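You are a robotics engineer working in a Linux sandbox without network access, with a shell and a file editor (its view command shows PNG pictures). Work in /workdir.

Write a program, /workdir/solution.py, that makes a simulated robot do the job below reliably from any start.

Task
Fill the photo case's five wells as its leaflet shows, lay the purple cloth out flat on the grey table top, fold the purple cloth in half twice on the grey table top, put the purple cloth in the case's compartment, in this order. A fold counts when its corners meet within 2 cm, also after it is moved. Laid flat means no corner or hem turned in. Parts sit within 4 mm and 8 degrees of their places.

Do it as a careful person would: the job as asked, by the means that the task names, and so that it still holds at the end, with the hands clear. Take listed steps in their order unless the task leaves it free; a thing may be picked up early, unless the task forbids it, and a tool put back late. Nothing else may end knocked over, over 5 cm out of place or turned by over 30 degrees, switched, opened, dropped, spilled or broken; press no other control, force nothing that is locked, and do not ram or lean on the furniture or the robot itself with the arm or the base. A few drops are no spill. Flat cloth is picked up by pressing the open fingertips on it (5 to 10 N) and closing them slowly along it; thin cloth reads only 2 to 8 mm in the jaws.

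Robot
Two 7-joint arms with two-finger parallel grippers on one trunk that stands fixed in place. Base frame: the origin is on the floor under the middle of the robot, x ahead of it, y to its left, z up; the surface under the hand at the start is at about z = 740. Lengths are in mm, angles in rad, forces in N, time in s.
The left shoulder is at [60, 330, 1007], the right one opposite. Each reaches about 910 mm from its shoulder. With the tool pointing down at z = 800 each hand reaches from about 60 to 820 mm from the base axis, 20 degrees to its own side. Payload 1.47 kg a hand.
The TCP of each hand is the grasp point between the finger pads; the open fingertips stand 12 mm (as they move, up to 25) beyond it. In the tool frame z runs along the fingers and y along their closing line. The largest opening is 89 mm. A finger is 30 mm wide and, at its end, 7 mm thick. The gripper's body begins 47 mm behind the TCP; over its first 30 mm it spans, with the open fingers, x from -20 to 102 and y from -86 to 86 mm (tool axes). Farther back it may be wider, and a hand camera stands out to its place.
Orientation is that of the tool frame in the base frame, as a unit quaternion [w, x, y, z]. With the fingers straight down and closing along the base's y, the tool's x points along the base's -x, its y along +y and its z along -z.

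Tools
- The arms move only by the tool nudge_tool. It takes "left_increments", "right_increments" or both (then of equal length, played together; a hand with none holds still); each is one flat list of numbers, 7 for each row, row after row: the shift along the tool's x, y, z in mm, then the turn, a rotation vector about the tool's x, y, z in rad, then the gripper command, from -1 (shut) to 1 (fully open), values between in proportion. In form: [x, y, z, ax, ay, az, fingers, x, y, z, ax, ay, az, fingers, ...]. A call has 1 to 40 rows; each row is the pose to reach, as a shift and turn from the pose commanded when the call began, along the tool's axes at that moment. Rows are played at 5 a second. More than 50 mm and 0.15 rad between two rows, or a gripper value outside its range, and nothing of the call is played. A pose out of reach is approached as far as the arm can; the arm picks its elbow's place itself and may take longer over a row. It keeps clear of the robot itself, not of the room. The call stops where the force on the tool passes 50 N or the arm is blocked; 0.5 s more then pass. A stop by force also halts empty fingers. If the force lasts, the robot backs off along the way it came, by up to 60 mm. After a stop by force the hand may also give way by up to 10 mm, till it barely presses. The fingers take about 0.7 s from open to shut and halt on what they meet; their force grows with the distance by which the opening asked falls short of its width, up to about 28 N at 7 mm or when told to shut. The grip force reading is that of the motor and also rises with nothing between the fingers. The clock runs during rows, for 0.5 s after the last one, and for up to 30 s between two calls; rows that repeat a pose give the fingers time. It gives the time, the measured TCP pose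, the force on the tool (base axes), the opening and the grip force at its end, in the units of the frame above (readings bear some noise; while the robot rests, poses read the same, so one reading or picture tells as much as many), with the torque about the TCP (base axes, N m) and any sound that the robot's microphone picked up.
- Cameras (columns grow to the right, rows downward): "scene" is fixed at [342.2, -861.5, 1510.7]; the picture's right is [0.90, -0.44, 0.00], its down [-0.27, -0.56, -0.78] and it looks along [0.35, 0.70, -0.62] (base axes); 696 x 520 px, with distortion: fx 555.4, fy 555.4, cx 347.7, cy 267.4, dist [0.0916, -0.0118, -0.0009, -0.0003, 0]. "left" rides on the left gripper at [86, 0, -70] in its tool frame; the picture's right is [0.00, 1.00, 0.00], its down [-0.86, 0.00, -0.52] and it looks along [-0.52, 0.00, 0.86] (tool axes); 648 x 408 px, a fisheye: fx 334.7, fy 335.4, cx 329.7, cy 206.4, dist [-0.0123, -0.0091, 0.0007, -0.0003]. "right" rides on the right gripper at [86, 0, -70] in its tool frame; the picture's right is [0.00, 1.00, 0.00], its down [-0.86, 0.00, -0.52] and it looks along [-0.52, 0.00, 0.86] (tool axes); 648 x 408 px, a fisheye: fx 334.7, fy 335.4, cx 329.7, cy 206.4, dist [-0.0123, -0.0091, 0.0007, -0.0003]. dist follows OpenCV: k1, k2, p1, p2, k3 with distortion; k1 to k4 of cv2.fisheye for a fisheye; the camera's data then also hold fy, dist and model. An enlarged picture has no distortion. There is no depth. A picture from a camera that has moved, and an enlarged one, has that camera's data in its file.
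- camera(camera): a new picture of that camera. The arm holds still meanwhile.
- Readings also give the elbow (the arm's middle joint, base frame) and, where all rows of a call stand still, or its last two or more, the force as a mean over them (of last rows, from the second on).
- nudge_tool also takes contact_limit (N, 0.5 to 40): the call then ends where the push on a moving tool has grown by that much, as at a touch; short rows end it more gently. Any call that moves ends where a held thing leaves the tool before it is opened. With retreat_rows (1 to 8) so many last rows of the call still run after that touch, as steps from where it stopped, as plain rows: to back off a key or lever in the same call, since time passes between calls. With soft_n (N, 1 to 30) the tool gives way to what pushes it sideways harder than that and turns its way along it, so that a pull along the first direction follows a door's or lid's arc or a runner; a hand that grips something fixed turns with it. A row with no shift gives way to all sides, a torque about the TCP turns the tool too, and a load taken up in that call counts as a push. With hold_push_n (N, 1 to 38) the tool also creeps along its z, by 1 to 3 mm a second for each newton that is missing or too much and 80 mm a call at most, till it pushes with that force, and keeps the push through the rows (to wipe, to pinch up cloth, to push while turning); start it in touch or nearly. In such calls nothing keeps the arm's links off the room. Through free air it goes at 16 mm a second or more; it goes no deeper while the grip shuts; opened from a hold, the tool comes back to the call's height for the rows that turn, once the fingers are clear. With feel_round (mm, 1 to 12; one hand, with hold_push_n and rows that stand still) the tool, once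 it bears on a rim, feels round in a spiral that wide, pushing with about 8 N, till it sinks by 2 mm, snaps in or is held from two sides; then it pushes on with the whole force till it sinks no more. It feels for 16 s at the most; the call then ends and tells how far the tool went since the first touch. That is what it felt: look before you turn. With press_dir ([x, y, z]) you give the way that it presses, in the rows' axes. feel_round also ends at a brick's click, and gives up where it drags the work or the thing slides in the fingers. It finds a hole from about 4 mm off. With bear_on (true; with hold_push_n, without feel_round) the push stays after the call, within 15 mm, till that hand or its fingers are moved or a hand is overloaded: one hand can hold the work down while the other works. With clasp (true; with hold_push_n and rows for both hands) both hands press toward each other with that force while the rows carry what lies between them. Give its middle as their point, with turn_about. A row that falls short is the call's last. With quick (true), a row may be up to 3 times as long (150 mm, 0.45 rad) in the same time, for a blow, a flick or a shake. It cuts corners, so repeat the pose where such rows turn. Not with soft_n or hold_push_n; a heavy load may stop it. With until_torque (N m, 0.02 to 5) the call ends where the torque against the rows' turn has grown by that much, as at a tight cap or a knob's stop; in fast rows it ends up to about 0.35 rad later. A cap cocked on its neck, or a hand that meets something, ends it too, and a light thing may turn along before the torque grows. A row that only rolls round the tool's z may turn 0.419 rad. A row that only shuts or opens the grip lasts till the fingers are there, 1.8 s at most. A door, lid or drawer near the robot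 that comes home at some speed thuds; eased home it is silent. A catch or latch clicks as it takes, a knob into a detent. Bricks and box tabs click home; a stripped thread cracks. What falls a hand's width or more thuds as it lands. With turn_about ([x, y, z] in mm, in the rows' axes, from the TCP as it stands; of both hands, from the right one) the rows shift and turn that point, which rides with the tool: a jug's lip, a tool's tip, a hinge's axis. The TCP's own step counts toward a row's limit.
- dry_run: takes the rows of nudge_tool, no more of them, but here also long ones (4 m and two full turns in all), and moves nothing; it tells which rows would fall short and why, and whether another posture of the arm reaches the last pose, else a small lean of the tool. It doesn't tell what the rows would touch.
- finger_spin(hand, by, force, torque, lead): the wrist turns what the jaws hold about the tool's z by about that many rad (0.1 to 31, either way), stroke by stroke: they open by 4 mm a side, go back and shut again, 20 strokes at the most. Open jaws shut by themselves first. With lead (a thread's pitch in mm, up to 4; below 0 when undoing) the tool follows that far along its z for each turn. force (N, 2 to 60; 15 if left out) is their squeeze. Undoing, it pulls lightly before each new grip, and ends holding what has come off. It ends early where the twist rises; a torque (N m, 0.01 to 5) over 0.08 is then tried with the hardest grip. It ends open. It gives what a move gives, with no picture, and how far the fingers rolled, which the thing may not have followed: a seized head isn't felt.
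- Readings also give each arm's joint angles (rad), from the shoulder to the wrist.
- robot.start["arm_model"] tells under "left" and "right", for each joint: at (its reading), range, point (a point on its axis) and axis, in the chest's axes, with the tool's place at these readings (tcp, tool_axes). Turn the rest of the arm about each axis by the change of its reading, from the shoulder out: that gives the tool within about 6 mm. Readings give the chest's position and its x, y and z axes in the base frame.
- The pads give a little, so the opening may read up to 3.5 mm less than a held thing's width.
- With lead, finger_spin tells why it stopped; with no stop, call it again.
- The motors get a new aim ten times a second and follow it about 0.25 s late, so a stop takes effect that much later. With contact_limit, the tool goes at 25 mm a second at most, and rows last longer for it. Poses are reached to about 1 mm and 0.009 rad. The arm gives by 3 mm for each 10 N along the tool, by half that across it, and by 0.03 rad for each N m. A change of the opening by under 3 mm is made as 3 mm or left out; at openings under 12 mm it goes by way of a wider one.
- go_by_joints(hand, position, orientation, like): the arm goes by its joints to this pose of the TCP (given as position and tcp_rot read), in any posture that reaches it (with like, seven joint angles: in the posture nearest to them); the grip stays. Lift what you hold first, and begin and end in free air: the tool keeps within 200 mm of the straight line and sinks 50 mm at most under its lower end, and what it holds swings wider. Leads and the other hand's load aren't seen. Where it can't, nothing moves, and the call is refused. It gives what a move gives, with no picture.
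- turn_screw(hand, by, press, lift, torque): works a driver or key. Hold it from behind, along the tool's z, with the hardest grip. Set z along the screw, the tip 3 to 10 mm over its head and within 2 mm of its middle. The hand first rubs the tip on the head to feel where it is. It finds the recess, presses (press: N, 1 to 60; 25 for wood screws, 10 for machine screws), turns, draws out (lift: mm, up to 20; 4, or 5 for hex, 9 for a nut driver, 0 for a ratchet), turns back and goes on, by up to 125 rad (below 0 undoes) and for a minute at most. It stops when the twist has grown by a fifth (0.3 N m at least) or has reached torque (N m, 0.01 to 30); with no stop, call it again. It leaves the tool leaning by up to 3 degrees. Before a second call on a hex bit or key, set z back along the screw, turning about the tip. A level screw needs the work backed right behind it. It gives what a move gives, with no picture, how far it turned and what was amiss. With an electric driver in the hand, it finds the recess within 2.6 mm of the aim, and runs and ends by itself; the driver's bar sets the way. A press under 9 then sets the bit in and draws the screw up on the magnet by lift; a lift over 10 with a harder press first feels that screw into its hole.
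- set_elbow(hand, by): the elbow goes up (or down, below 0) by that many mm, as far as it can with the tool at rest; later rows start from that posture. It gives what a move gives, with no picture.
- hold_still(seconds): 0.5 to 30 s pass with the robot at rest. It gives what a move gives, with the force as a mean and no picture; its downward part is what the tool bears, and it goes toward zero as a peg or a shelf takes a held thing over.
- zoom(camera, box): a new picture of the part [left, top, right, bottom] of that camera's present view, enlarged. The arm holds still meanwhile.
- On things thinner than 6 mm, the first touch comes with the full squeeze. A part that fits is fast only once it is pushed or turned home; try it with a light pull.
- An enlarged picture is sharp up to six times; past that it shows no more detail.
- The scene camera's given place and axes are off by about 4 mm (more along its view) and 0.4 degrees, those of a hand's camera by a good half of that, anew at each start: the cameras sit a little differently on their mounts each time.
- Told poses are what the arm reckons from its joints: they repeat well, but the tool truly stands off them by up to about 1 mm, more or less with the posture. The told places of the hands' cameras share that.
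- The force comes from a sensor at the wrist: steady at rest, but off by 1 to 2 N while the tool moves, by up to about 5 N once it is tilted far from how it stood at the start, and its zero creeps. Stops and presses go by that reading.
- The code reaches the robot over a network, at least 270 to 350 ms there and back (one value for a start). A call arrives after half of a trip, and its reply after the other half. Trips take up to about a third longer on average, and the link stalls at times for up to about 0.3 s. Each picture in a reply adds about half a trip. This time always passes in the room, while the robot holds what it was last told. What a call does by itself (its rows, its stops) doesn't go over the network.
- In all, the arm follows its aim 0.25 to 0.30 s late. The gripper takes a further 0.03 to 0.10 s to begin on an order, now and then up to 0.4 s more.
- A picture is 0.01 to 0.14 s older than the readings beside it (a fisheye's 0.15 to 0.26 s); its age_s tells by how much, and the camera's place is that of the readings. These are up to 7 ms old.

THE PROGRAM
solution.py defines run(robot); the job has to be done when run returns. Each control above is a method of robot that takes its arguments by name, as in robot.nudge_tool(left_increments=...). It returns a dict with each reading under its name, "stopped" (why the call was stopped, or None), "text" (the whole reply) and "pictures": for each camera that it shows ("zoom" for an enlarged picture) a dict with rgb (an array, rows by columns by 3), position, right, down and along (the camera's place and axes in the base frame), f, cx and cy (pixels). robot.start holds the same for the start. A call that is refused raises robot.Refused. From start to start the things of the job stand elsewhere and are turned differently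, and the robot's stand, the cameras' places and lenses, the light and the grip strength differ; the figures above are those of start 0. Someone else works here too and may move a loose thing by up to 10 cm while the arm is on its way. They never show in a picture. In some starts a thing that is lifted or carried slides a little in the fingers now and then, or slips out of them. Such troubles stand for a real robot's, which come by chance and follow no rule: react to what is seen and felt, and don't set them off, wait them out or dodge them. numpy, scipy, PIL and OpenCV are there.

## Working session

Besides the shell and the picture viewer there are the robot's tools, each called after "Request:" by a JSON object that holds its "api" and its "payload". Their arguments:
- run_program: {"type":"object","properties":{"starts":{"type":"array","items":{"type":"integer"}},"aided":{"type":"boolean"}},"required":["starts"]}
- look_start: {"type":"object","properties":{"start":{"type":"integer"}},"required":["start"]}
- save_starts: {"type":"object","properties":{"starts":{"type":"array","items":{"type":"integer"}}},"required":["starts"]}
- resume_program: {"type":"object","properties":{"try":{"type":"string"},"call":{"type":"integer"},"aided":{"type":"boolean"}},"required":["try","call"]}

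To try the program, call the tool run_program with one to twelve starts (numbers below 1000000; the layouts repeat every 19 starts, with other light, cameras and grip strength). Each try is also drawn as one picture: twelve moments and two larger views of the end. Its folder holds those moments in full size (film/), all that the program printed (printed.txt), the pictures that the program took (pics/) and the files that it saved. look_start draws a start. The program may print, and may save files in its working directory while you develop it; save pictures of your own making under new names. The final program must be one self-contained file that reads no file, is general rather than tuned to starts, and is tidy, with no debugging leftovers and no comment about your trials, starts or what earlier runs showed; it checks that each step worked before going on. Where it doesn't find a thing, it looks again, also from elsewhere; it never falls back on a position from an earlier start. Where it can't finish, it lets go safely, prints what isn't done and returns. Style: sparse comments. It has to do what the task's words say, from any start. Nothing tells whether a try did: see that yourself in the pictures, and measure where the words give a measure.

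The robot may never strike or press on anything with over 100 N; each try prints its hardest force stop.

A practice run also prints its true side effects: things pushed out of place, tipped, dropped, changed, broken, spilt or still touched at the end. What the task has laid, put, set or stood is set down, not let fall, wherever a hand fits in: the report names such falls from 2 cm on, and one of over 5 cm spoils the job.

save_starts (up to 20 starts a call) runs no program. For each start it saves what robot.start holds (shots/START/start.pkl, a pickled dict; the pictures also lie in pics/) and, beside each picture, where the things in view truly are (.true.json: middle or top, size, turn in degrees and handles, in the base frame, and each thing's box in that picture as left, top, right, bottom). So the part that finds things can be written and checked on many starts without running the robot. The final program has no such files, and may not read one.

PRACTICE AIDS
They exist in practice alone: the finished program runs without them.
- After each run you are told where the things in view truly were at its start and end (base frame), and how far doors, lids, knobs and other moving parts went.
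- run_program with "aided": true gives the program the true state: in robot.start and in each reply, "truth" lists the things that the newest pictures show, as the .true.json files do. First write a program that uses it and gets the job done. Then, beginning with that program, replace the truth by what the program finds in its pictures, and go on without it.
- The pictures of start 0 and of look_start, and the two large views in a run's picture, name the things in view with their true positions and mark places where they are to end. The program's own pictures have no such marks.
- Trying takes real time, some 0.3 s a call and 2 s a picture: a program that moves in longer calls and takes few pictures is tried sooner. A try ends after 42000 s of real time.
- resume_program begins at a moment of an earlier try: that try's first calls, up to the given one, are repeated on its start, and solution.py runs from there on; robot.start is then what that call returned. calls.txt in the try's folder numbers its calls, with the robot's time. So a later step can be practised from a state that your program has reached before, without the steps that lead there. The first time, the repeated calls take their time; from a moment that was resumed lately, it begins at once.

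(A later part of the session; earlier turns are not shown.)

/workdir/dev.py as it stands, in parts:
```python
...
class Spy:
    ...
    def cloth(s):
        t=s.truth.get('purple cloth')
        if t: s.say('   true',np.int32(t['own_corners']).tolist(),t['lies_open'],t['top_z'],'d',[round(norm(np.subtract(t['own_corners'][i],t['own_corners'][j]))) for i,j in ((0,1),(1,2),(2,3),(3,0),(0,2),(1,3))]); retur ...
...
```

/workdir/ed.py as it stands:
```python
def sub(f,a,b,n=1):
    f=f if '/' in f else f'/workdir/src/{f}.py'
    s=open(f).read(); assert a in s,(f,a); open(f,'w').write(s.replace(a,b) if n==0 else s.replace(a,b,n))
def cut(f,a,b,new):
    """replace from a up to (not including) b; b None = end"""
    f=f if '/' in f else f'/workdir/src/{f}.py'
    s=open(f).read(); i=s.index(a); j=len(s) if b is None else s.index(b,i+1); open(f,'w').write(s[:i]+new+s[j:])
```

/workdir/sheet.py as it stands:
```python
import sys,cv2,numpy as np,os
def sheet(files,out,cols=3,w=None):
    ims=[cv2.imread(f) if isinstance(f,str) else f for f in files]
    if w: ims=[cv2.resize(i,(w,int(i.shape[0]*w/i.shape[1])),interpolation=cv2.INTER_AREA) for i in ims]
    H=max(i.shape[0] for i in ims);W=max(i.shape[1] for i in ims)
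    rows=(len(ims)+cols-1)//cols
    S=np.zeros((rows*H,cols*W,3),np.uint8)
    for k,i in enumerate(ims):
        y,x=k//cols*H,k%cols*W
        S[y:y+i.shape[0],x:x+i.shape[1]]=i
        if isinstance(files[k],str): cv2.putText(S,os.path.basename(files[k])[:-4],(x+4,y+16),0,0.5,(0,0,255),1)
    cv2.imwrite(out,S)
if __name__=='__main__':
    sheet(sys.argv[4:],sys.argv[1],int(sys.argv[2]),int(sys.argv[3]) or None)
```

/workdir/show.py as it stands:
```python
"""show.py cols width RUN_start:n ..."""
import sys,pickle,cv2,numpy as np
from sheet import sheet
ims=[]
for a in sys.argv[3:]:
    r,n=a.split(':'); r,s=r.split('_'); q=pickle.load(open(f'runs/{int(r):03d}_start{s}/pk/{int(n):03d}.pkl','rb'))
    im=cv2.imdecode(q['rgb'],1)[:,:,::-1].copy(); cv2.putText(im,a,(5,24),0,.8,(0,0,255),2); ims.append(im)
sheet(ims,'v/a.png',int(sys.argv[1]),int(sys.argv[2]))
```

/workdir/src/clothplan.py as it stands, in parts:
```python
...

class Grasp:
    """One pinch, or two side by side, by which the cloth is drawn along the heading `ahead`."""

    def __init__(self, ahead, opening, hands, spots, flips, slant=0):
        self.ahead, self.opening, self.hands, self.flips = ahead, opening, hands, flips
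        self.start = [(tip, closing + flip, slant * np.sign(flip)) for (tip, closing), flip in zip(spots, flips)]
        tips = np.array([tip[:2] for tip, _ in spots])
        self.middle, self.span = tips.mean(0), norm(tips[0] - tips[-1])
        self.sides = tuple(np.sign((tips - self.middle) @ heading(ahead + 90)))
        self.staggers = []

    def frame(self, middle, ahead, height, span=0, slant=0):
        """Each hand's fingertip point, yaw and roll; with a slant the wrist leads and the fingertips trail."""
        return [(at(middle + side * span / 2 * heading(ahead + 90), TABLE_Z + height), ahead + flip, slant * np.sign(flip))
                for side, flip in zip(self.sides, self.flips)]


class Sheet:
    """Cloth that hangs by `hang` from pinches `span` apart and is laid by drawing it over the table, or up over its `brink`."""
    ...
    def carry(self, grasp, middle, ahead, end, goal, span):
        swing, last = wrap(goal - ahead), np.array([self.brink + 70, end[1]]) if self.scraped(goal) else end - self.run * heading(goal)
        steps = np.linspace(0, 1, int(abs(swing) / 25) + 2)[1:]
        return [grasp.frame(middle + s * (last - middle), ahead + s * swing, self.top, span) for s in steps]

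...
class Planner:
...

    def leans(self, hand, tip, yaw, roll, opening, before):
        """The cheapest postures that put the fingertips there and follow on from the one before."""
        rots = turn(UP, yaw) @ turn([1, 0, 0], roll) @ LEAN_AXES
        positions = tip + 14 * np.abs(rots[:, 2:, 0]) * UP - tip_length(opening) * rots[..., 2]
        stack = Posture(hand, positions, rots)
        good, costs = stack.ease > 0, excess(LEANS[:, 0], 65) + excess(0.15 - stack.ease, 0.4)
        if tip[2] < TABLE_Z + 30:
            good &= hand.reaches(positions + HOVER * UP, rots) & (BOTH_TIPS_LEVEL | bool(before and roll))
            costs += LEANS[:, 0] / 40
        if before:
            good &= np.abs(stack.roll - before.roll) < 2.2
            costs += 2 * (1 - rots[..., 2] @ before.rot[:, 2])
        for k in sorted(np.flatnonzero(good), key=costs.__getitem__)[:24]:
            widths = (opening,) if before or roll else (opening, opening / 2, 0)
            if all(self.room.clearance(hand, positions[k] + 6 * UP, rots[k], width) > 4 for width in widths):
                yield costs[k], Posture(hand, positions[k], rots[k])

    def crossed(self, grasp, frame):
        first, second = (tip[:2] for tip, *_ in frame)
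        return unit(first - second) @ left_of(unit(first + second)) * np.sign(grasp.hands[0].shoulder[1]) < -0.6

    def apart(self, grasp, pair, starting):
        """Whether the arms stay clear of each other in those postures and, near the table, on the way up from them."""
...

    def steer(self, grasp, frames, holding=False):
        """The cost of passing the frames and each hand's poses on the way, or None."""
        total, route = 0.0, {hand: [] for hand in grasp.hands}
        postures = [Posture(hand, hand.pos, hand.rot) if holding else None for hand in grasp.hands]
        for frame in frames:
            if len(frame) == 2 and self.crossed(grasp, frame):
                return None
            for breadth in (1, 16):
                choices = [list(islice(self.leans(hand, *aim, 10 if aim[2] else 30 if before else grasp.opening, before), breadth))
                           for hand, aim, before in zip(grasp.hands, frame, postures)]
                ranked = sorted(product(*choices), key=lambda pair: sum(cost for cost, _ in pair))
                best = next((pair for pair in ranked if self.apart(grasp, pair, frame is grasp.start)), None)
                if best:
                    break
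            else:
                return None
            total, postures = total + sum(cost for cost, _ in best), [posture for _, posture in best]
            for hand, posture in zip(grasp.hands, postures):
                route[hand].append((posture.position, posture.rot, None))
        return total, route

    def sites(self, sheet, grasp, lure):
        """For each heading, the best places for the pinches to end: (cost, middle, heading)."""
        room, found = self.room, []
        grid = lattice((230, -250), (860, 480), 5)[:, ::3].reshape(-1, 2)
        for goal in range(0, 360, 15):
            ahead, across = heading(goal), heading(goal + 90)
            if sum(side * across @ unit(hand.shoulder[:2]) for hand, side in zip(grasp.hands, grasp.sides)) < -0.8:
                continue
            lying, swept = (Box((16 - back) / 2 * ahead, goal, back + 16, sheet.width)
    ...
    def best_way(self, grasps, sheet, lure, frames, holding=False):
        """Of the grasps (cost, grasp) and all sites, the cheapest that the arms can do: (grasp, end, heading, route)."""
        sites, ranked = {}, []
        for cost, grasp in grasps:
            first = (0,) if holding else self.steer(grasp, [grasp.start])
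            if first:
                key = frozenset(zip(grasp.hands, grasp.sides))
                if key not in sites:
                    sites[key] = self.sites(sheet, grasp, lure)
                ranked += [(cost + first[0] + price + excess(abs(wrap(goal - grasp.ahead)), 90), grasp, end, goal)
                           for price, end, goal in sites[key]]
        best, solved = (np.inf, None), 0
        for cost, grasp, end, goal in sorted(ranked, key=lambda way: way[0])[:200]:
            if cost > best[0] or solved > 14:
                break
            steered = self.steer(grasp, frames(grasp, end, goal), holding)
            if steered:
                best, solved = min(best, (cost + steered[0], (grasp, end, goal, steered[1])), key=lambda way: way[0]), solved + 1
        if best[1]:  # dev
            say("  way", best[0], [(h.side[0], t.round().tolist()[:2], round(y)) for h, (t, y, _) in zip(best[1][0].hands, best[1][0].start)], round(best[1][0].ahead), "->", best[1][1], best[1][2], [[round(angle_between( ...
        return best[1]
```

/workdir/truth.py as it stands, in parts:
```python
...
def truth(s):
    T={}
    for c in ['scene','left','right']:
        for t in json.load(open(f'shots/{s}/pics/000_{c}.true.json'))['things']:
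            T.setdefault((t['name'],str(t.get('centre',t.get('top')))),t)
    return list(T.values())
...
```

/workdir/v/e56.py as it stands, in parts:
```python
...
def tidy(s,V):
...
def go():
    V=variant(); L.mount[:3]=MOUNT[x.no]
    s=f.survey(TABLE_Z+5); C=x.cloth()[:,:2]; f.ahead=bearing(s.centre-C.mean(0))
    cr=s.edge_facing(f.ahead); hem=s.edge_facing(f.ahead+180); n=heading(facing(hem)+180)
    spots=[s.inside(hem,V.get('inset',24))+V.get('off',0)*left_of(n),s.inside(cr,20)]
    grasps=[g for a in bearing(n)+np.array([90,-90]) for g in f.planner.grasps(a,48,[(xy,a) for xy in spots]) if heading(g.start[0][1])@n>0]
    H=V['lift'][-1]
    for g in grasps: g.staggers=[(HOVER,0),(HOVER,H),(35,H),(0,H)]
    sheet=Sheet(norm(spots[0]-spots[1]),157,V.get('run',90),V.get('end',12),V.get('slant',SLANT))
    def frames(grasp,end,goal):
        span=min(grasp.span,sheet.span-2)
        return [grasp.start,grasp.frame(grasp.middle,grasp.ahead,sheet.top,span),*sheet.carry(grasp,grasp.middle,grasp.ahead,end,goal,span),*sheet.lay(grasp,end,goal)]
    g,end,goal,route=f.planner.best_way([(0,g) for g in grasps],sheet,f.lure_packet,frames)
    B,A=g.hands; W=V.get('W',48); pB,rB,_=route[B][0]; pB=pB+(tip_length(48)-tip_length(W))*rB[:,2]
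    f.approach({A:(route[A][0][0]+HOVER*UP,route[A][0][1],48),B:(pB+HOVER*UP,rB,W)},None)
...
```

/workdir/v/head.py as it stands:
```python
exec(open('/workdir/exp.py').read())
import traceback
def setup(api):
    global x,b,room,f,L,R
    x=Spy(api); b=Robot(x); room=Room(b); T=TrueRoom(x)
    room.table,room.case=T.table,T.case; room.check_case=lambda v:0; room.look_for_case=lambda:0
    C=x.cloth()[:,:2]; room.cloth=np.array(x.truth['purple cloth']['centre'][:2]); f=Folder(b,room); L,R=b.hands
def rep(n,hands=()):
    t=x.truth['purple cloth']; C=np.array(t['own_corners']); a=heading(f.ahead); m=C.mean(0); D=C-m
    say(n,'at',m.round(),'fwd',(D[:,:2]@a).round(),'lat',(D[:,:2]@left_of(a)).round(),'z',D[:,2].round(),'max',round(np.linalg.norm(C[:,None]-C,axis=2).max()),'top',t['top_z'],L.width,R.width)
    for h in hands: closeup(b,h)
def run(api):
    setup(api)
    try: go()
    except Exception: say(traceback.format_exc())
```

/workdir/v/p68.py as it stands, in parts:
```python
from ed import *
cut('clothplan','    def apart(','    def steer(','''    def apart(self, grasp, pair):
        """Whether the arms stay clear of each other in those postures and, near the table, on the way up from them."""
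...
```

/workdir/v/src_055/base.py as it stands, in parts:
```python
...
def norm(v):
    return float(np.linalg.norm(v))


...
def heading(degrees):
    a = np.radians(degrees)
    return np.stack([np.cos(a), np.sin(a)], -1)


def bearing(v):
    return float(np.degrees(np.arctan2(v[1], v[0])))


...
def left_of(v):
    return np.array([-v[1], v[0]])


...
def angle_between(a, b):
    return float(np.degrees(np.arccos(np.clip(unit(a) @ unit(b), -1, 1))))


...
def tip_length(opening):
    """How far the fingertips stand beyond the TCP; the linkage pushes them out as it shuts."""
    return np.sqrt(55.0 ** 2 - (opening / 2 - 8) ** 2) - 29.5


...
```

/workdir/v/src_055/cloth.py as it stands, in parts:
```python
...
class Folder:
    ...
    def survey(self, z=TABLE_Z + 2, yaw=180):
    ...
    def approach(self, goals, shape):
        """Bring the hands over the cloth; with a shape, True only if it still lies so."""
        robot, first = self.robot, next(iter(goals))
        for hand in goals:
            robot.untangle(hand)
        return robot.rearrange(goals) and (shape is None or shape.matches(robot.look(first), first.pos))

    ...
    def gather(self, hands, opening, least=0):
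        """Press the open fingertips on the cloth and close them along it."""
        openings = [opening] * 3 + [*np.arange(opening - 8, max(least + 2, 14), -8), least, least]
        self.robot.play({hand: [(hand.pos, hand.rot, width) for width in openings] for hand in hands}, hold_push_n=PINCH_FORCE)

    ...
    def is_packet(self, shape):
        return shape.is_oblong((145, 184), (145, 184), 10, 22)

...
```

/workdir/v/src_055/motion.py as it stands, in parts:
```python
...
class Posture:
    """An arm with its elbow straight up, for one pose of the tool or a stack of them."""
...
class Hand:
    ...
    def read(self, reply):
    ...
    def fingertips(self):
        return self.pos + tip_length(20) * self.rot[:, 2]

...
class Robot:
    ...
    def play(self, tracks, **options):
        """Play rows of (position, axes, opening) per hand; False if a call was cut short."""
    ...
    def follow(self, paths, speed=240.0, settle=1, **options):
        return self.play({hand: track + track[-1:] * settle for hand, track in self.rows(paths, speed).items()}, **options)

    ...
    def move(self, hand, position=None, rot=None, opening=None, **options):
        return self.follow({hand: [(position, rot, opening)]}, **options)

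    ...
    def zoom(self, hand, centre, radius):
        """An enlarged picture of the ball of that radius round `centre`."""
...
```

View /workdir/v/a.png

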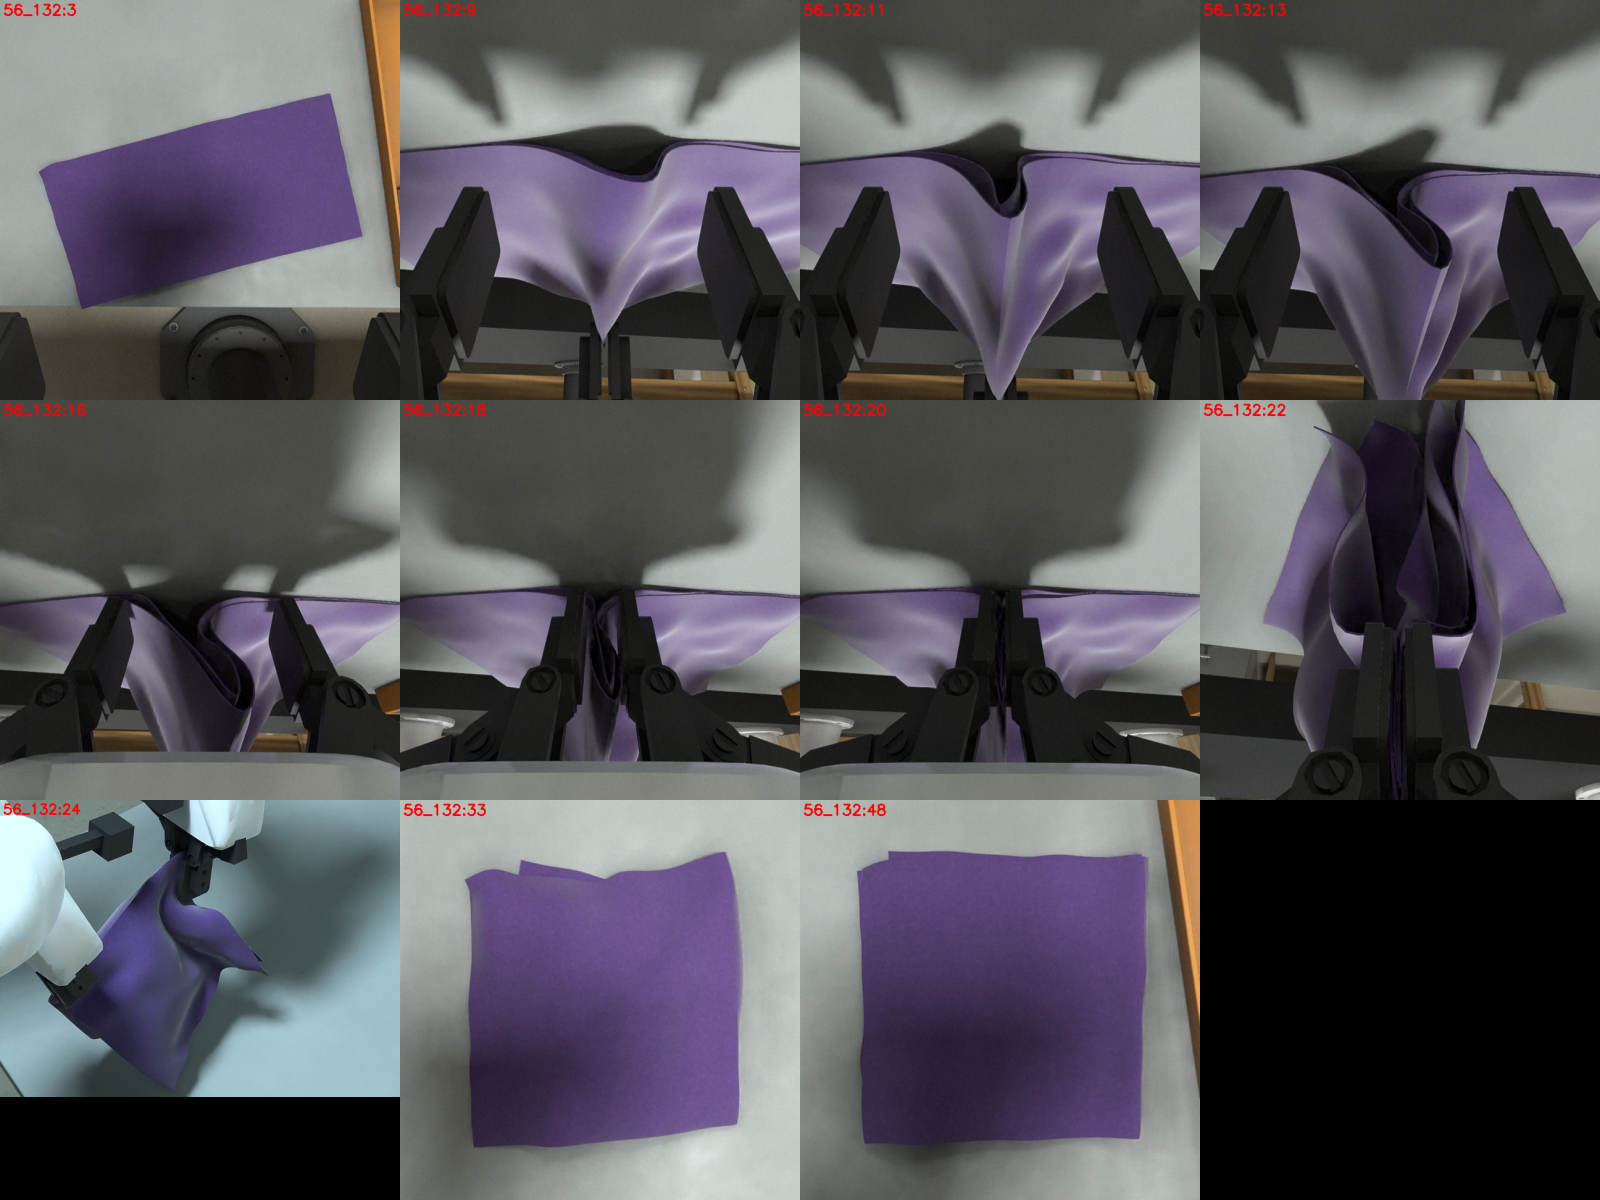

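```bash
cd /workdir; tail -3 runs/056_start132/log.txt | cut -c1-100; grep -o "real=[0-9./]*" runs/056_start132/log.txt | tr '\n' ' '; ls -la --time-style=full-iso runs/056_start132 | head
```

```text
survey [531.8, 9.7] 25.1 [([616.0, -75.0], 0.0), ([618.0, 95.0], 0.7), ([442.0, 95.0], 0.1), ([451.0
   true [[622, 79, 741], [609, 87, 742], [609, 97, 743], [608, 92, 757]] 0.26 759.0 d [15, 10, 15, 2
  oblong [165.1, 167.8, 169.8, 176.2] 2.0 3.0 -10.7876
real=1.4/2 real=0.7/2 real=0.8/3 real=6.6/20 real=2.7/23 real=6.0/29 real=37.8/67 real=10.3/77 real=3.2/80 real=9.6/90 real=2.1/92 real=7.0/99 real=2.3/101 real=6.1/107 real=11.8/119 real=1.9/121 real=91.9/213 real=3.0/216 real=40.0/256 real=2.5/259 real=17.1/276 real=2.1/278 real=10.8/289 real=2.2/291 real=28.5/319 real=18.6/338 real=7.3/345 real=5.6/351 real=1.3/352 real=0.9/353 real=2.4/356 real=0.8/356 real=0.9/357 real=1.2/359 real=2.8/362 real=2.2/364 real=3.5/367 real=3.8/371 real=5.2/376 real=6.4/383 real=9.7/392 real=10.9/403 real=5.3/409 real=3.8/412 real=1.1/414 real=2.6/416 real=0.8/417 real=0.9/418 total 1504
drwxr-xr-x   5 agent agent    4096 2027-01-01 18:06:11.492781165 +0000 .
drwxr-xr-x 166 agent agent    4096 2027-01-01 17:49:08.044737998 +0000 ..
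-rw-r--r--   1 agent agent    2757 1970-01-01 00:00:00.000000000 +0000 calls.txt
drwxr-xr-x   2 agent agent    4096 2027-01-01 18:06:11.480781165 +0000 film
-rw-r--r--   1 agent agent 1496450 1970-01-01 00:00:00.000000000 +0000 film.png
-rw-r--r--   1 agent agent    9168 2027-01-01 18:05:53.848780421 +0000 log.txt
drwxr-xr-x   2 agent agent    4096 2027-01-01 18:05:53.765969790 +0000 pics
drwxr-xr-x   2 agent agent    4096 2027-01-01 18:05:53.792780419 +0000 pk
-rw-r--r--   1 agent agent       0 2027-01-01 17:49:08.312980814 +0000 printed.txt
```

```bash
cd /workdir && cat > v/queue <<'E'
dict(lift=[70],W=60,h=14,td=30,**{'in':2})
dict(lift=[85],W=66,h=24,td=100,th=60,run=150,**{'in':4})
E
```

```text
(no output)
```

Request:
{"api": "resume_program", "payload": {"try": "055_start132", "call": 88, "aided": true}}

```text
start 132: the program ran to its end; ended at 365 s after 45 calls; force stops 0; side effects: none; picture: runs/057_start132/film.png
truly, at the start (base frame, mm): orange photo case middle [560.0, -205.0, 753.0], turned -80.0 degrees; puck light middle [673.0, -425.0, 765.0], turned -90.0 degrees; macro lens middle [423.0, -425.0, 768.0], turned -90.0 degrees; ball head middle [503.0, -445.0, 777.0], turned -176.0 degrees; putty pot middle [599.0, -436.0, 767.0], turned -134.0 degrees; lens spray middle [525.0, -399.0, 780.0], turned -179.0 degrees; purple cloth middle [487.0, 62.0, 758.0], its own corners [[499.0, 198.0, 741.0], [534.0, 68.0, 741.0], [380.0, 5.0, 761.0], [390.0, 9.0, 741.0]], 23% lying open; grey table top top [749.0, -60.0, 740.0], turned 90.0 degrees; case's compartment top [616.0, -196.0, 745.0], turned -80.0 degrees; narrow plywood board middle [555.0, -425.0, 744.0], turned -90.0 degrees; cross coupler middle [695.0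, -585.0, 753.0], turned -45.0 degrees; nylon spacer middle [790.0, -580.0, 758.0], turned -90.0 degrees; nylon spacer middle [790.0, -610.0, 758.0], turned -90.0 degrees
truly, at the end (base frame, mm): orange photo case middle [560.0, -205.0, 753.0], turned -80.0 degrees; puck light middle [673.0, -425.0, 765.0], turned -90.0 degrees; macro lens middle [423.0, -425.0, 768.0], turned -90.0 degrees; ball head middle [503.0, -445.0, 777.0], turned -176.0 degrees; putty pot middle [599.0, -436.0, 767.0], turned -134.0 degrees; lens spray middle [525.0, -399.0, 780.0], turned -179.0 degrees; purple cloth middle [529.0, 49.0, 746.0], its own corners [[605.0, 129.0, 744.0], [590.0, 107.0, 742.0], [596.0, 142.0, 741.0], [597.0, 137.0, 763.0]], 25% lying open; grey table top top [749.0, -60.0, 740.0], turned 90.0 degrees; case's compartment top [616.0, -196.0, 745.0], turned -80.0 degrees; narrow plywood board middle [555.0, -425.0, 744.0], turned -90.0 degrees
```

Request:
{"api": "resume_program", "payload": {"try": "055_start132", "call": 88, "aided": true}}

```text
start 132: the program ran to its end; ended at 325 s after 29 calls; force stops 0; side effects: none; picture: runs/058_start132/film.png
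truly, at the start (base frame, mm): orange photo case middle [560.0, -205.0, 753.0], turned -80.0 degrees; puck light middle [673.0, -425.0, 765.0], turned -90.0 degrees; macro lens middle [423.0, -425.0, 768.0], turned -90.0 degrees; ball head middle [503.0, -445.0, 777.0], turned -176.0 degrees; putty pot middle [599.0, -436.0, 767.0], turned -134.0 degrees; lens spray middle [525.0, -399.0, 780.0], turned -179.0 degrees; purple cloth middle [487.0, 62.0, 758.0], its own corners [[499.0, 198.0, 741.0], [534.0, 68.0, 741.0], [380.0, 5.0, 761.0], [390.0, 9.0, 741.0]], 23% lying open; grey table top top [749.0, -60.0, 740.0], turned 90.0 degrees; case's compartment top [616.0, -196.0, 745.0], turned -80.0 degrees; narrow plywood board middle [555.0, -425.0, 744.0], turned -90.0 degrees; cross coupler middle [695.0, -585.0, 753.0], turned -45.0 degrees; nylon spacer middle [790.0, -580.0, 758.0], turned -90.0 degrees; nylon spacer middle [790.0, -610.0, 758.0], turned -90.0 degrees
truly, at the end (base frame, mm): orange photo case middle [560.0, -205.0, 753.0], turned -80.0 degrees; puck light middle [673.0, -425.0, 765.0], turned -90.0 degrees; macro lens middle [423.0, -425.0, 768.0], turned -90.0 degrees; ball head middle [503.0, -445.0, 777.0], turned -176.0 degrees; putty pot middle [599.0, -436.0, 767.0], turned -134.0 degrees; lens spray middle [525.0, -399.0, 780.0], turned -179.0 degrees; purple cloth middle [524.0, 103.0, 745.0], its own corners [[608.0, 176.0, 741.0], [588.0, 189.0, 741.0], [592.0, 199.0, 743.0], [589.0, 193.0, 756.0]], 27% lying open; grey table top top [749.0, -60.0, 740.0], turned 90.0 degrees; case's compartment top [616.0, -196.0, 745.0], turned -80.0 degrees; narrow plywood board middle [555.0, -425.0, 744.0], turned -90.0 degrees
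```

```bash
cd /workdir && ./ll 2 | grep -v "   true"; python3 show.py 6 280 $(for r in 57 58; do grep -h "zoom" runs/0${r}_start132/log.txt | sed "s/\].*//; s/\[/${r}_132:/" | tail -n +2; done)
```

```text
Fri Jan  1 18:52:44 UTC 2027
== runs/057_start132
VARIANT dict(lift=[70],W=60,h=14,td=30,**{'in':2})
survey [476.4,104.9] 50.4 [([437,-83],0),([601,-40],0),([515,293],0.1),([350,246],0)] [339,168,343,171]
  way 3.9 [('l',[536,121],-165),('r',[414,87],-165)] -75 -> [530,45] 285 
A 3.6
PIC 9
PIC 12
PIC 14
pinched [3.6,3.9]
PIC 16
PIC 18 3.6
hang at [524,160,789] fwd [30,10,-14,-27] lat [14,-1,4,-17] z [-4,-8,-1,12] max 67 top 953 3.6 3.9
laid at [588,173,760] fwd [20,26,-26,-20] lat [14,-10,-3,-1] z [-12,-6,2,16] max 53 top 777 32.4 32.4
survey [518.5,100.3] 22.9 [([614,36],0),([586,188],1.1),([431,174],0),([445,17],0.2),([595,133],4)] [160,164,162,162]
  oblong [159.7,161.8,162.2,164] 8.7876 9.390699 -7.9907
  scooped [5.7]
scooped at [589,170,761] fwd [17,25,-24,-18] lat [13,-10,0,-3] z [-13,-6,1,17] max 51 top 778 88.8 5.7
tidied at [597,129,748] fwd [2,19,-13,-8] lat [8,-12,2,2] z [-4,-6,-6,16] max 37 top 763 88.8 32.1
survey [525.9,47.2] 24.7 [([617,-29],0),([602,140],0.1),([435,124],0),([451,-41],0)] [167,167,171,168]
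  oblong [166.6,167.3,167.9,171.5] 2.8 3 -5.1969
3
== runs/058_start132
VARIANT dict(lift=[85],W=66,h=24,td=100,th=60,run=150,**{'in':4})
survey [476.4,104.9] 50.4 [([437,-83],0),([601,-40],0),([515,293],0.1),([350,246],0)] [339,168,343,171]
  way 4.3 [('l',[536,121],-165),('r',[414,87],-165)] -75 -> [530,45] 285 
A 4.5
PIC 9
PIC 12
PIC 14
pinched [3.6,4.5]
PIC 16
PIC 18 3.6
hang at [533,142,786] fwd [8,10,-4,-14] lat [7,4,-1,-10] z [1,-3,-3,5] max 28 top 955 3.6 4.5
laid at [594,189,745] fwd [16,-1,-10,-5] lat [10,-6,0,-4] z [-4,-4,-2,11] max 30 top 762 32.4 32.1
survey [521,104.3] 25.8 [([614,24],0),([599,198],0.5),([424,182],0),([447,12],0)] [169,167,173,179]
  oblong [167.5,168.8,172.9,179.4] 2 3.1969 -10.7876
Traceback (most recent call last):
  File "<string>",line 14,in run
  File "solution.py",line 52,in go
    if V.get('tidy',1): tidy(s,V)
                        ~~~~^^^^^
  File "solution.py",line 11,in tidy
    _,g,route=min(ways,key=lambda w:w[0])
              ~~~^^^^^^^^^^^^^^^^^^^^^^^^
ValueError: min() iterable argument is empty

1
```

View /workdir/v/a.png

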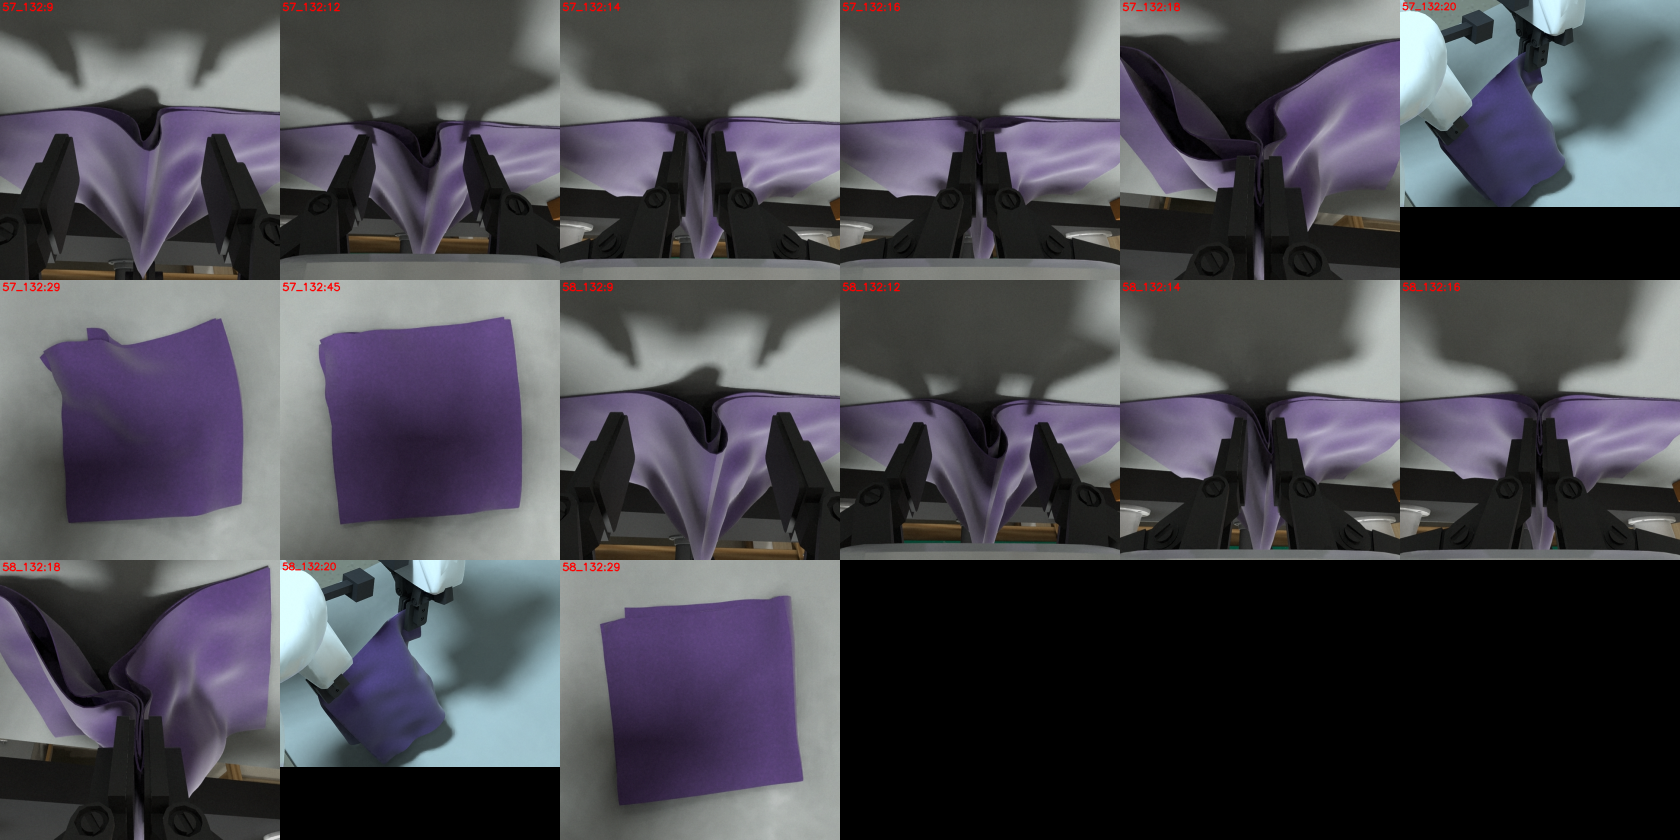

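```bash
cd /workdir
cat > v/p69.py <<'E'
from ed import *
sub('clothplan','''        self.staggers = []
''','''        self.staggers, self.pitch_play = [], 20.0
''')
sub('clothplan','''    def leans(self, hand, tip, yaw, roll, opening, before):
        """The cheapest postures that put the fingertips there and follow on from the one before."""''','''    def leans(self, hand, tip, yaw, roll, opening, before, pitch, play):
        """The cheapest postures that put the fingertips there and follow on from the one before, near that pitch if one is given."""''')
sub('clothplan','''        if before:
            good &=''','''        if pitch is not None:
            costs += ((pitch_of(rots, yaw) - pitch) / play) ** 2
        if before:
            good &=''')
sub('clothplan','''class Grasp:''','''def pitch_of(rot, yaw):
    """The hand's lean within the plane of what it pinches; a change of it wrings the cloth."""
    return np.degrees(np.arcsin(rot[..., :2, 2] @ heading(yaw)))


class Grasp:''')
cut('clothplan','    def steer(','    def sites(','''    def steer(self, grasp, frames, holding=False, pitches=None):
        """The cost of passing the frames and each hand's poses on the way, or None."""
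        total, route = 0.0, {hand: [] for hand in grasp.hands}
        postures = [Posture(hand, hand.pos, hand.rot) if holding else None for hand in grasp.hands]
        kept = pitches or [pitch_of(hand.rot, hand.yaw()) if holding else None for hand in grasp.hands]
        for frame in frames:
            if len(frame) == 2 and self.crossed(grasp, frame):
                return None
            for breadth in (1, 16):
                choices = [list(islice(self.leans(hand, *aim, 10 if aim[2] else 30 if before else grasp.opening, before, pitch, grasp.pitch_play), breadth))
                           for hand, aim, before, pitch in zip(grasp.hands, frame, postures, kept)]
                ranked = sorted(product(*choices), key=lambda pair: sum(cost for cost, _ in pair))
                best = next((pair for pair in ranked if self.apart(grasp, pair, frame is grasp.start)), None)
                if best:
                    break
            else:
                return None
            total, postures = total + sum(cost for cost, _ in best), [posture for _, posture in best]
            for hand, posture in zip(grasp.hands, postures):
                route[hand].append((posture.position, posture.rot, None))
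        needed = [[pitch_of(pose[1], aim[1]) for pose, aim in zip(poses, aims)] for poses, aims in zip(route.values(), zip(*frames))]
        if kept[0] is None and np.ptp(needed, axis=1).max() > 3:
            return self.steer(grasp, frames, pitches=[max(values, key=abs) * 0.9 for values in needed])
        return total, route

''')
sub('clothplan','[[round(angle_between(p[1][:, 2], -UP)) for p in r] for r in best[1][3].values()])','[[round(pitch_of(p[1], bearing(p[1][:, 1]) - 90)) for p in r] for r in best[1][3].values()])')
E
PYTHONPATH=. python3 v/p69.py
python3 - <<'E'
s=open('/workdir/v/e56.py').read()
a=s.index("    H=V['lift'][-1]"); 
s=s[:a]+'''    H,D=V['lift'][-1]
    for g in grasps: g.staggers=[(HOVER,0),(HOVER,H),(35,H),(0,H)]; g.pitch_play=6
    sheet=Sheet(norm(spots[0]-spots[1]),157,V.get('run',90),V.get('end',12),V.get('slant',SLANT))
    def frames(grasp,end,goal):
        span=min(grasp.span,sheet.span-2); m=grasp.middle+D*n
        return [grasp.start,grasp.frame(m,grasp.ahead,sheet.top,span),*sheet.carry(grasp,m,grasp.ahead,end,goal,span),*sheet.lay(grasp,end,goal)]
    g,end,goal,route=f.planner.best_way([(0,g) for g in grasps],sheet,f.lure_packet,frames)
    B,A=g.hands; W=V.get('W',48); pB,rB,_=route[B][0]; pB=pB+(tip_length(48)-tip_length(W))*rB[:,2]
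    f.approach({A:(route[A][0][0]+HOVER*UP,route[A][0][1],48),B:(pB+HOVER*UP,rB,W)},None)
    b.follow({A:[(route[A][0][0]-2*UP,None,None)]},speed=25,settle=0,contact_limit=5)
    f.gather([A],48,0); say('A',A.width); p=A.pos
    def pic(): b.zoom(B,at(hem.mean(0)+(20+d)*n,760),75); say('PIC',x.n)
    def rot():
        t=x.truth['purple cloth']; C=np.array(t['own_corners'])[:,:2]; Q=np.array(t['corners'])[:,:2]
        say('  hem',np.c_[(C-p[:2])@n,(C-p[:2])@left_of(n)].round(),'quad',np.c_[(Q-p[:2])@n,(Q-p[:2])@left_of(n)].round(),t['top_z'])
    for z,d in V['lift']:
        b.follow({A:[(p+at(d*n,z),None,None)],B:[(pB+at((d-30)*n,50),None,None)]},speed=60); pic(); rot()
    h=V['h']; P=pB+at((D+V.get('in',0))*n,0)
    b.follow({B:[(P+55*UP,None,None)]},settle=0)
    b.move(B,P+h*UP,speed=60,settle=0)
    def keep(w,w0): return B.pos-(tip_length(max(w,16))-tip_length(w0))*rB[:,2]
    b.play({B:[(keep(w,W),B.rot,w) for w in [*np.arange(W-12,18,-12),16,0,0]]})
    say('pinched',[k.width for k in route]); pic(); rot()
    for k in route:
        route[k][1:]=[(q+V.get('low',0)*r[:,2]*(k is B),r,o) for q,r,o in route[k][1:]]
    f.ahead,room.cloth=goal,end-75*heading(goal)
    f.carry(route,1,2); rep('hang'); b.zoom(B,B.fingertips()-42*UP,80)
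    f.lay(route,2,32); rep('laid'); s=f.survey(TABLE_Z+9); f.is_packet(s)
    if V.get('tidy',1): tidy(s,V)
'''
open('/workdir/v/e59.py','w').write(s)
E
cp v/e59.py solution.py; cat > v/queue <<'E'
dict(lift=[(20,20),(35,40),(35,65)],W=60,h=18,td=40)
E
```

```text
(no output)
```

Request:
{"api": "resume_program", "payload": {"try": "055_start132", "call": 88, "aided": true}}

```text
start 132: the program ran to its end; ended at 347 s after 43 calls; force stops 0; side effects: none; picture: runs/059_start132/film.png
truly, at the start (base frame, mm): orange photo case middle [560.0, -205.0, 753.0], turned -80.0 degrees; puck light middle [673.0, -425.0, 765.0], turned -90.0 degrees; macro lens middle [423.0, -425.0, 768.0], turned -90.0 degrees; ball head middle [503.0, -445.0, 777.0], turned -176.0 degrees; putty pot middle [599.0, -436.0, 767.0], turned -134.0 degrees; lens spray middle [525.0, -399.0, 780.0], turned -179.0 degrees; purple cloth middle [487.0, 62.0, 758.0], its own corners [[499.0, 198.0, 741.0], [534.0, 68.0, 741.0], [380.0, 5.0, 761.0], [390.0, 9.0, 741.0]], 23% lying open; grey table top top [749.0, -60.0, 740.0], turned 90.0 degrees; case's compartment top [616.0, -196.0, 745.0], turned -80.0 degrees; narrow plywood board middle [555.0, -425.0, 744.0], turned -90.0 degrees; cross coupler middle [695.0, -585.0, 753.0], turned -45.0 degrees; nylon spacer middle [790.0, -580.0, 758.0], turned -90.0 degrees; nylon spacer middle [790.0, -610.0, 758.0], turned -90.0 degrees
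truly, at the end (base frame, mm): orange photo case middle [560.0, -205.0, 753.0], turned -80.0 degrees; puck light middle [673.0, -425.0, 765.0], turned -90.0 degrees; macro lens middle [423.0, -425.0, 768.0], turned -90.0 degrees; ball head middle [503.0, -445.0, 777.0], turned -176.0 degrees; putty pot middle [599.0, -436.0, 767.0], turned -134.0 degrees; lens spray middle [525.0, -399.0, 780.0], turned -179.0 degrees; purple cloth middle [535.0, 45.0, 743.0], its own corners [[616.0, 123.0, 741.0], [603.0, 140.0, 741.0], [589.0, 148.0, 741.0], [593.0, 137.0, 755.0]], 28% lying open; grey table top top [749.0, -60.0, 740.0], turned 90.0 degrees; case's compartment top [616.0, -196.0, 745.0], turned -80.0 degrees; narrow plywood board middle [555.0, -425.0, 744.0], turned -90.0 degrees
```

```bash
cd /workdir && cat > v/zs.sh <<'E'
#!/bin/bash
# zs.sh N cols width : zooms of the last N runs
cd /workdir; python3 show.py $2 $3 $(for d in $(ls -d runs/* | tail -$1); do r=$(echo $d | sed 's/runs\/0*//; s/start//'); grep -h "] zoom" $d/log.txt | sed "s/\].*//; s/\[/${r}:/" | tail -n +2; done)
E
chmod +x v/zs.sh; ./ll 1 | grep -v "   true"; grep -h "  way" $(ls -d runs/* | tail -1)/log.txt; v/zs.sh 1 4 350
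```

```text
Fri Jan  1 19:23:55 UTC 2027
== runs/059_start132
VARIANT dict(lift=[(20,20),(35,40),(35,65)],W=60,h=18,td=40)
survey [476.4,104.8] 50.4 [([437,-83],0),([600,-40],0),([515,292],0.1),([350,246],0)] [339,168,343,171]
  way 5 [('l',[537,121],-165),('r',[414,87],-165)] -75 -> [530,45] 285 
A 5.7
PIC 9
  hem [[-129,157],[-127,158],[-124,-157],[-122,-157]] quad [[45,-152],[42,156],[-127,158],[-124,-157]] 773
PIC 11
  hem [[-116,140],[-115,142],[-111,-143],[-109,-143]] quad [[57,-147],[55,149],[-115,142],[-111,-143]] 794
PIC 13
  hem [[-102,125],[-102,128],[-94,-132],[-92,-132]] quad [[70,-145],[67,150],[-102,128],[-94,-132]] 794
pinched [13.5,2.7]
PIC 17
  hem [[-104,122],[-103,124],[-94,-132],[-92,-132]] quad [[70,-145],[65,148],[-103,124],[-94,-132]] 794
hang at [502,117,774] fwd [25,5,-6,-24] lat [14,7,-9,-12] z [16,2,-14,-4] max 58 top 939 13.5 2.7
laid at [590,202,744] fwd [21,1,-17,-5] lat [12,3,-8,-7] z [-4,-4,-4,10] max 42 top 764 31.5 31.5
survey [521.5,111.2] 26.9 [([452,11],0),([619,37],0),([583,215],0.8),([418,178],0)] [170,170,182,183]
  oblong [169.6,170.3,181.7,183.3] 6.3938 4 -18.199997
  scooped [3.3]
scooped at [590,201,744] fwd [20,-0,-16,-4] lat [12,3,-8,-6] z [-4,-4,-4,10] max 41 top 759 88.8 3.3
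tidied at [600,137,744] fwd [18,-2,-14,-2] lat [12,3,-8,-7] z [-4,-4,-4,10] max 37 top 759 88.8 32.1
survey [531.8,44.5] 26.5 [([627,-30],0),([601,136],1.3),([429,111],0),([464,-59],0)] [170,167,178,185]
  oblong [166.9,170.3,178.4,184.6] 5 3 -15.184498
3
  way 5.0 [('l', [537.0, 121.0], -165), ('r', [414.0, 87.0], -165)] -75 -> [530.0, 45.0] 285 [[20, 17, 17, 17, 17, 15, 15], [-10, -9, -9, -9, -9, -9, -8]]
```

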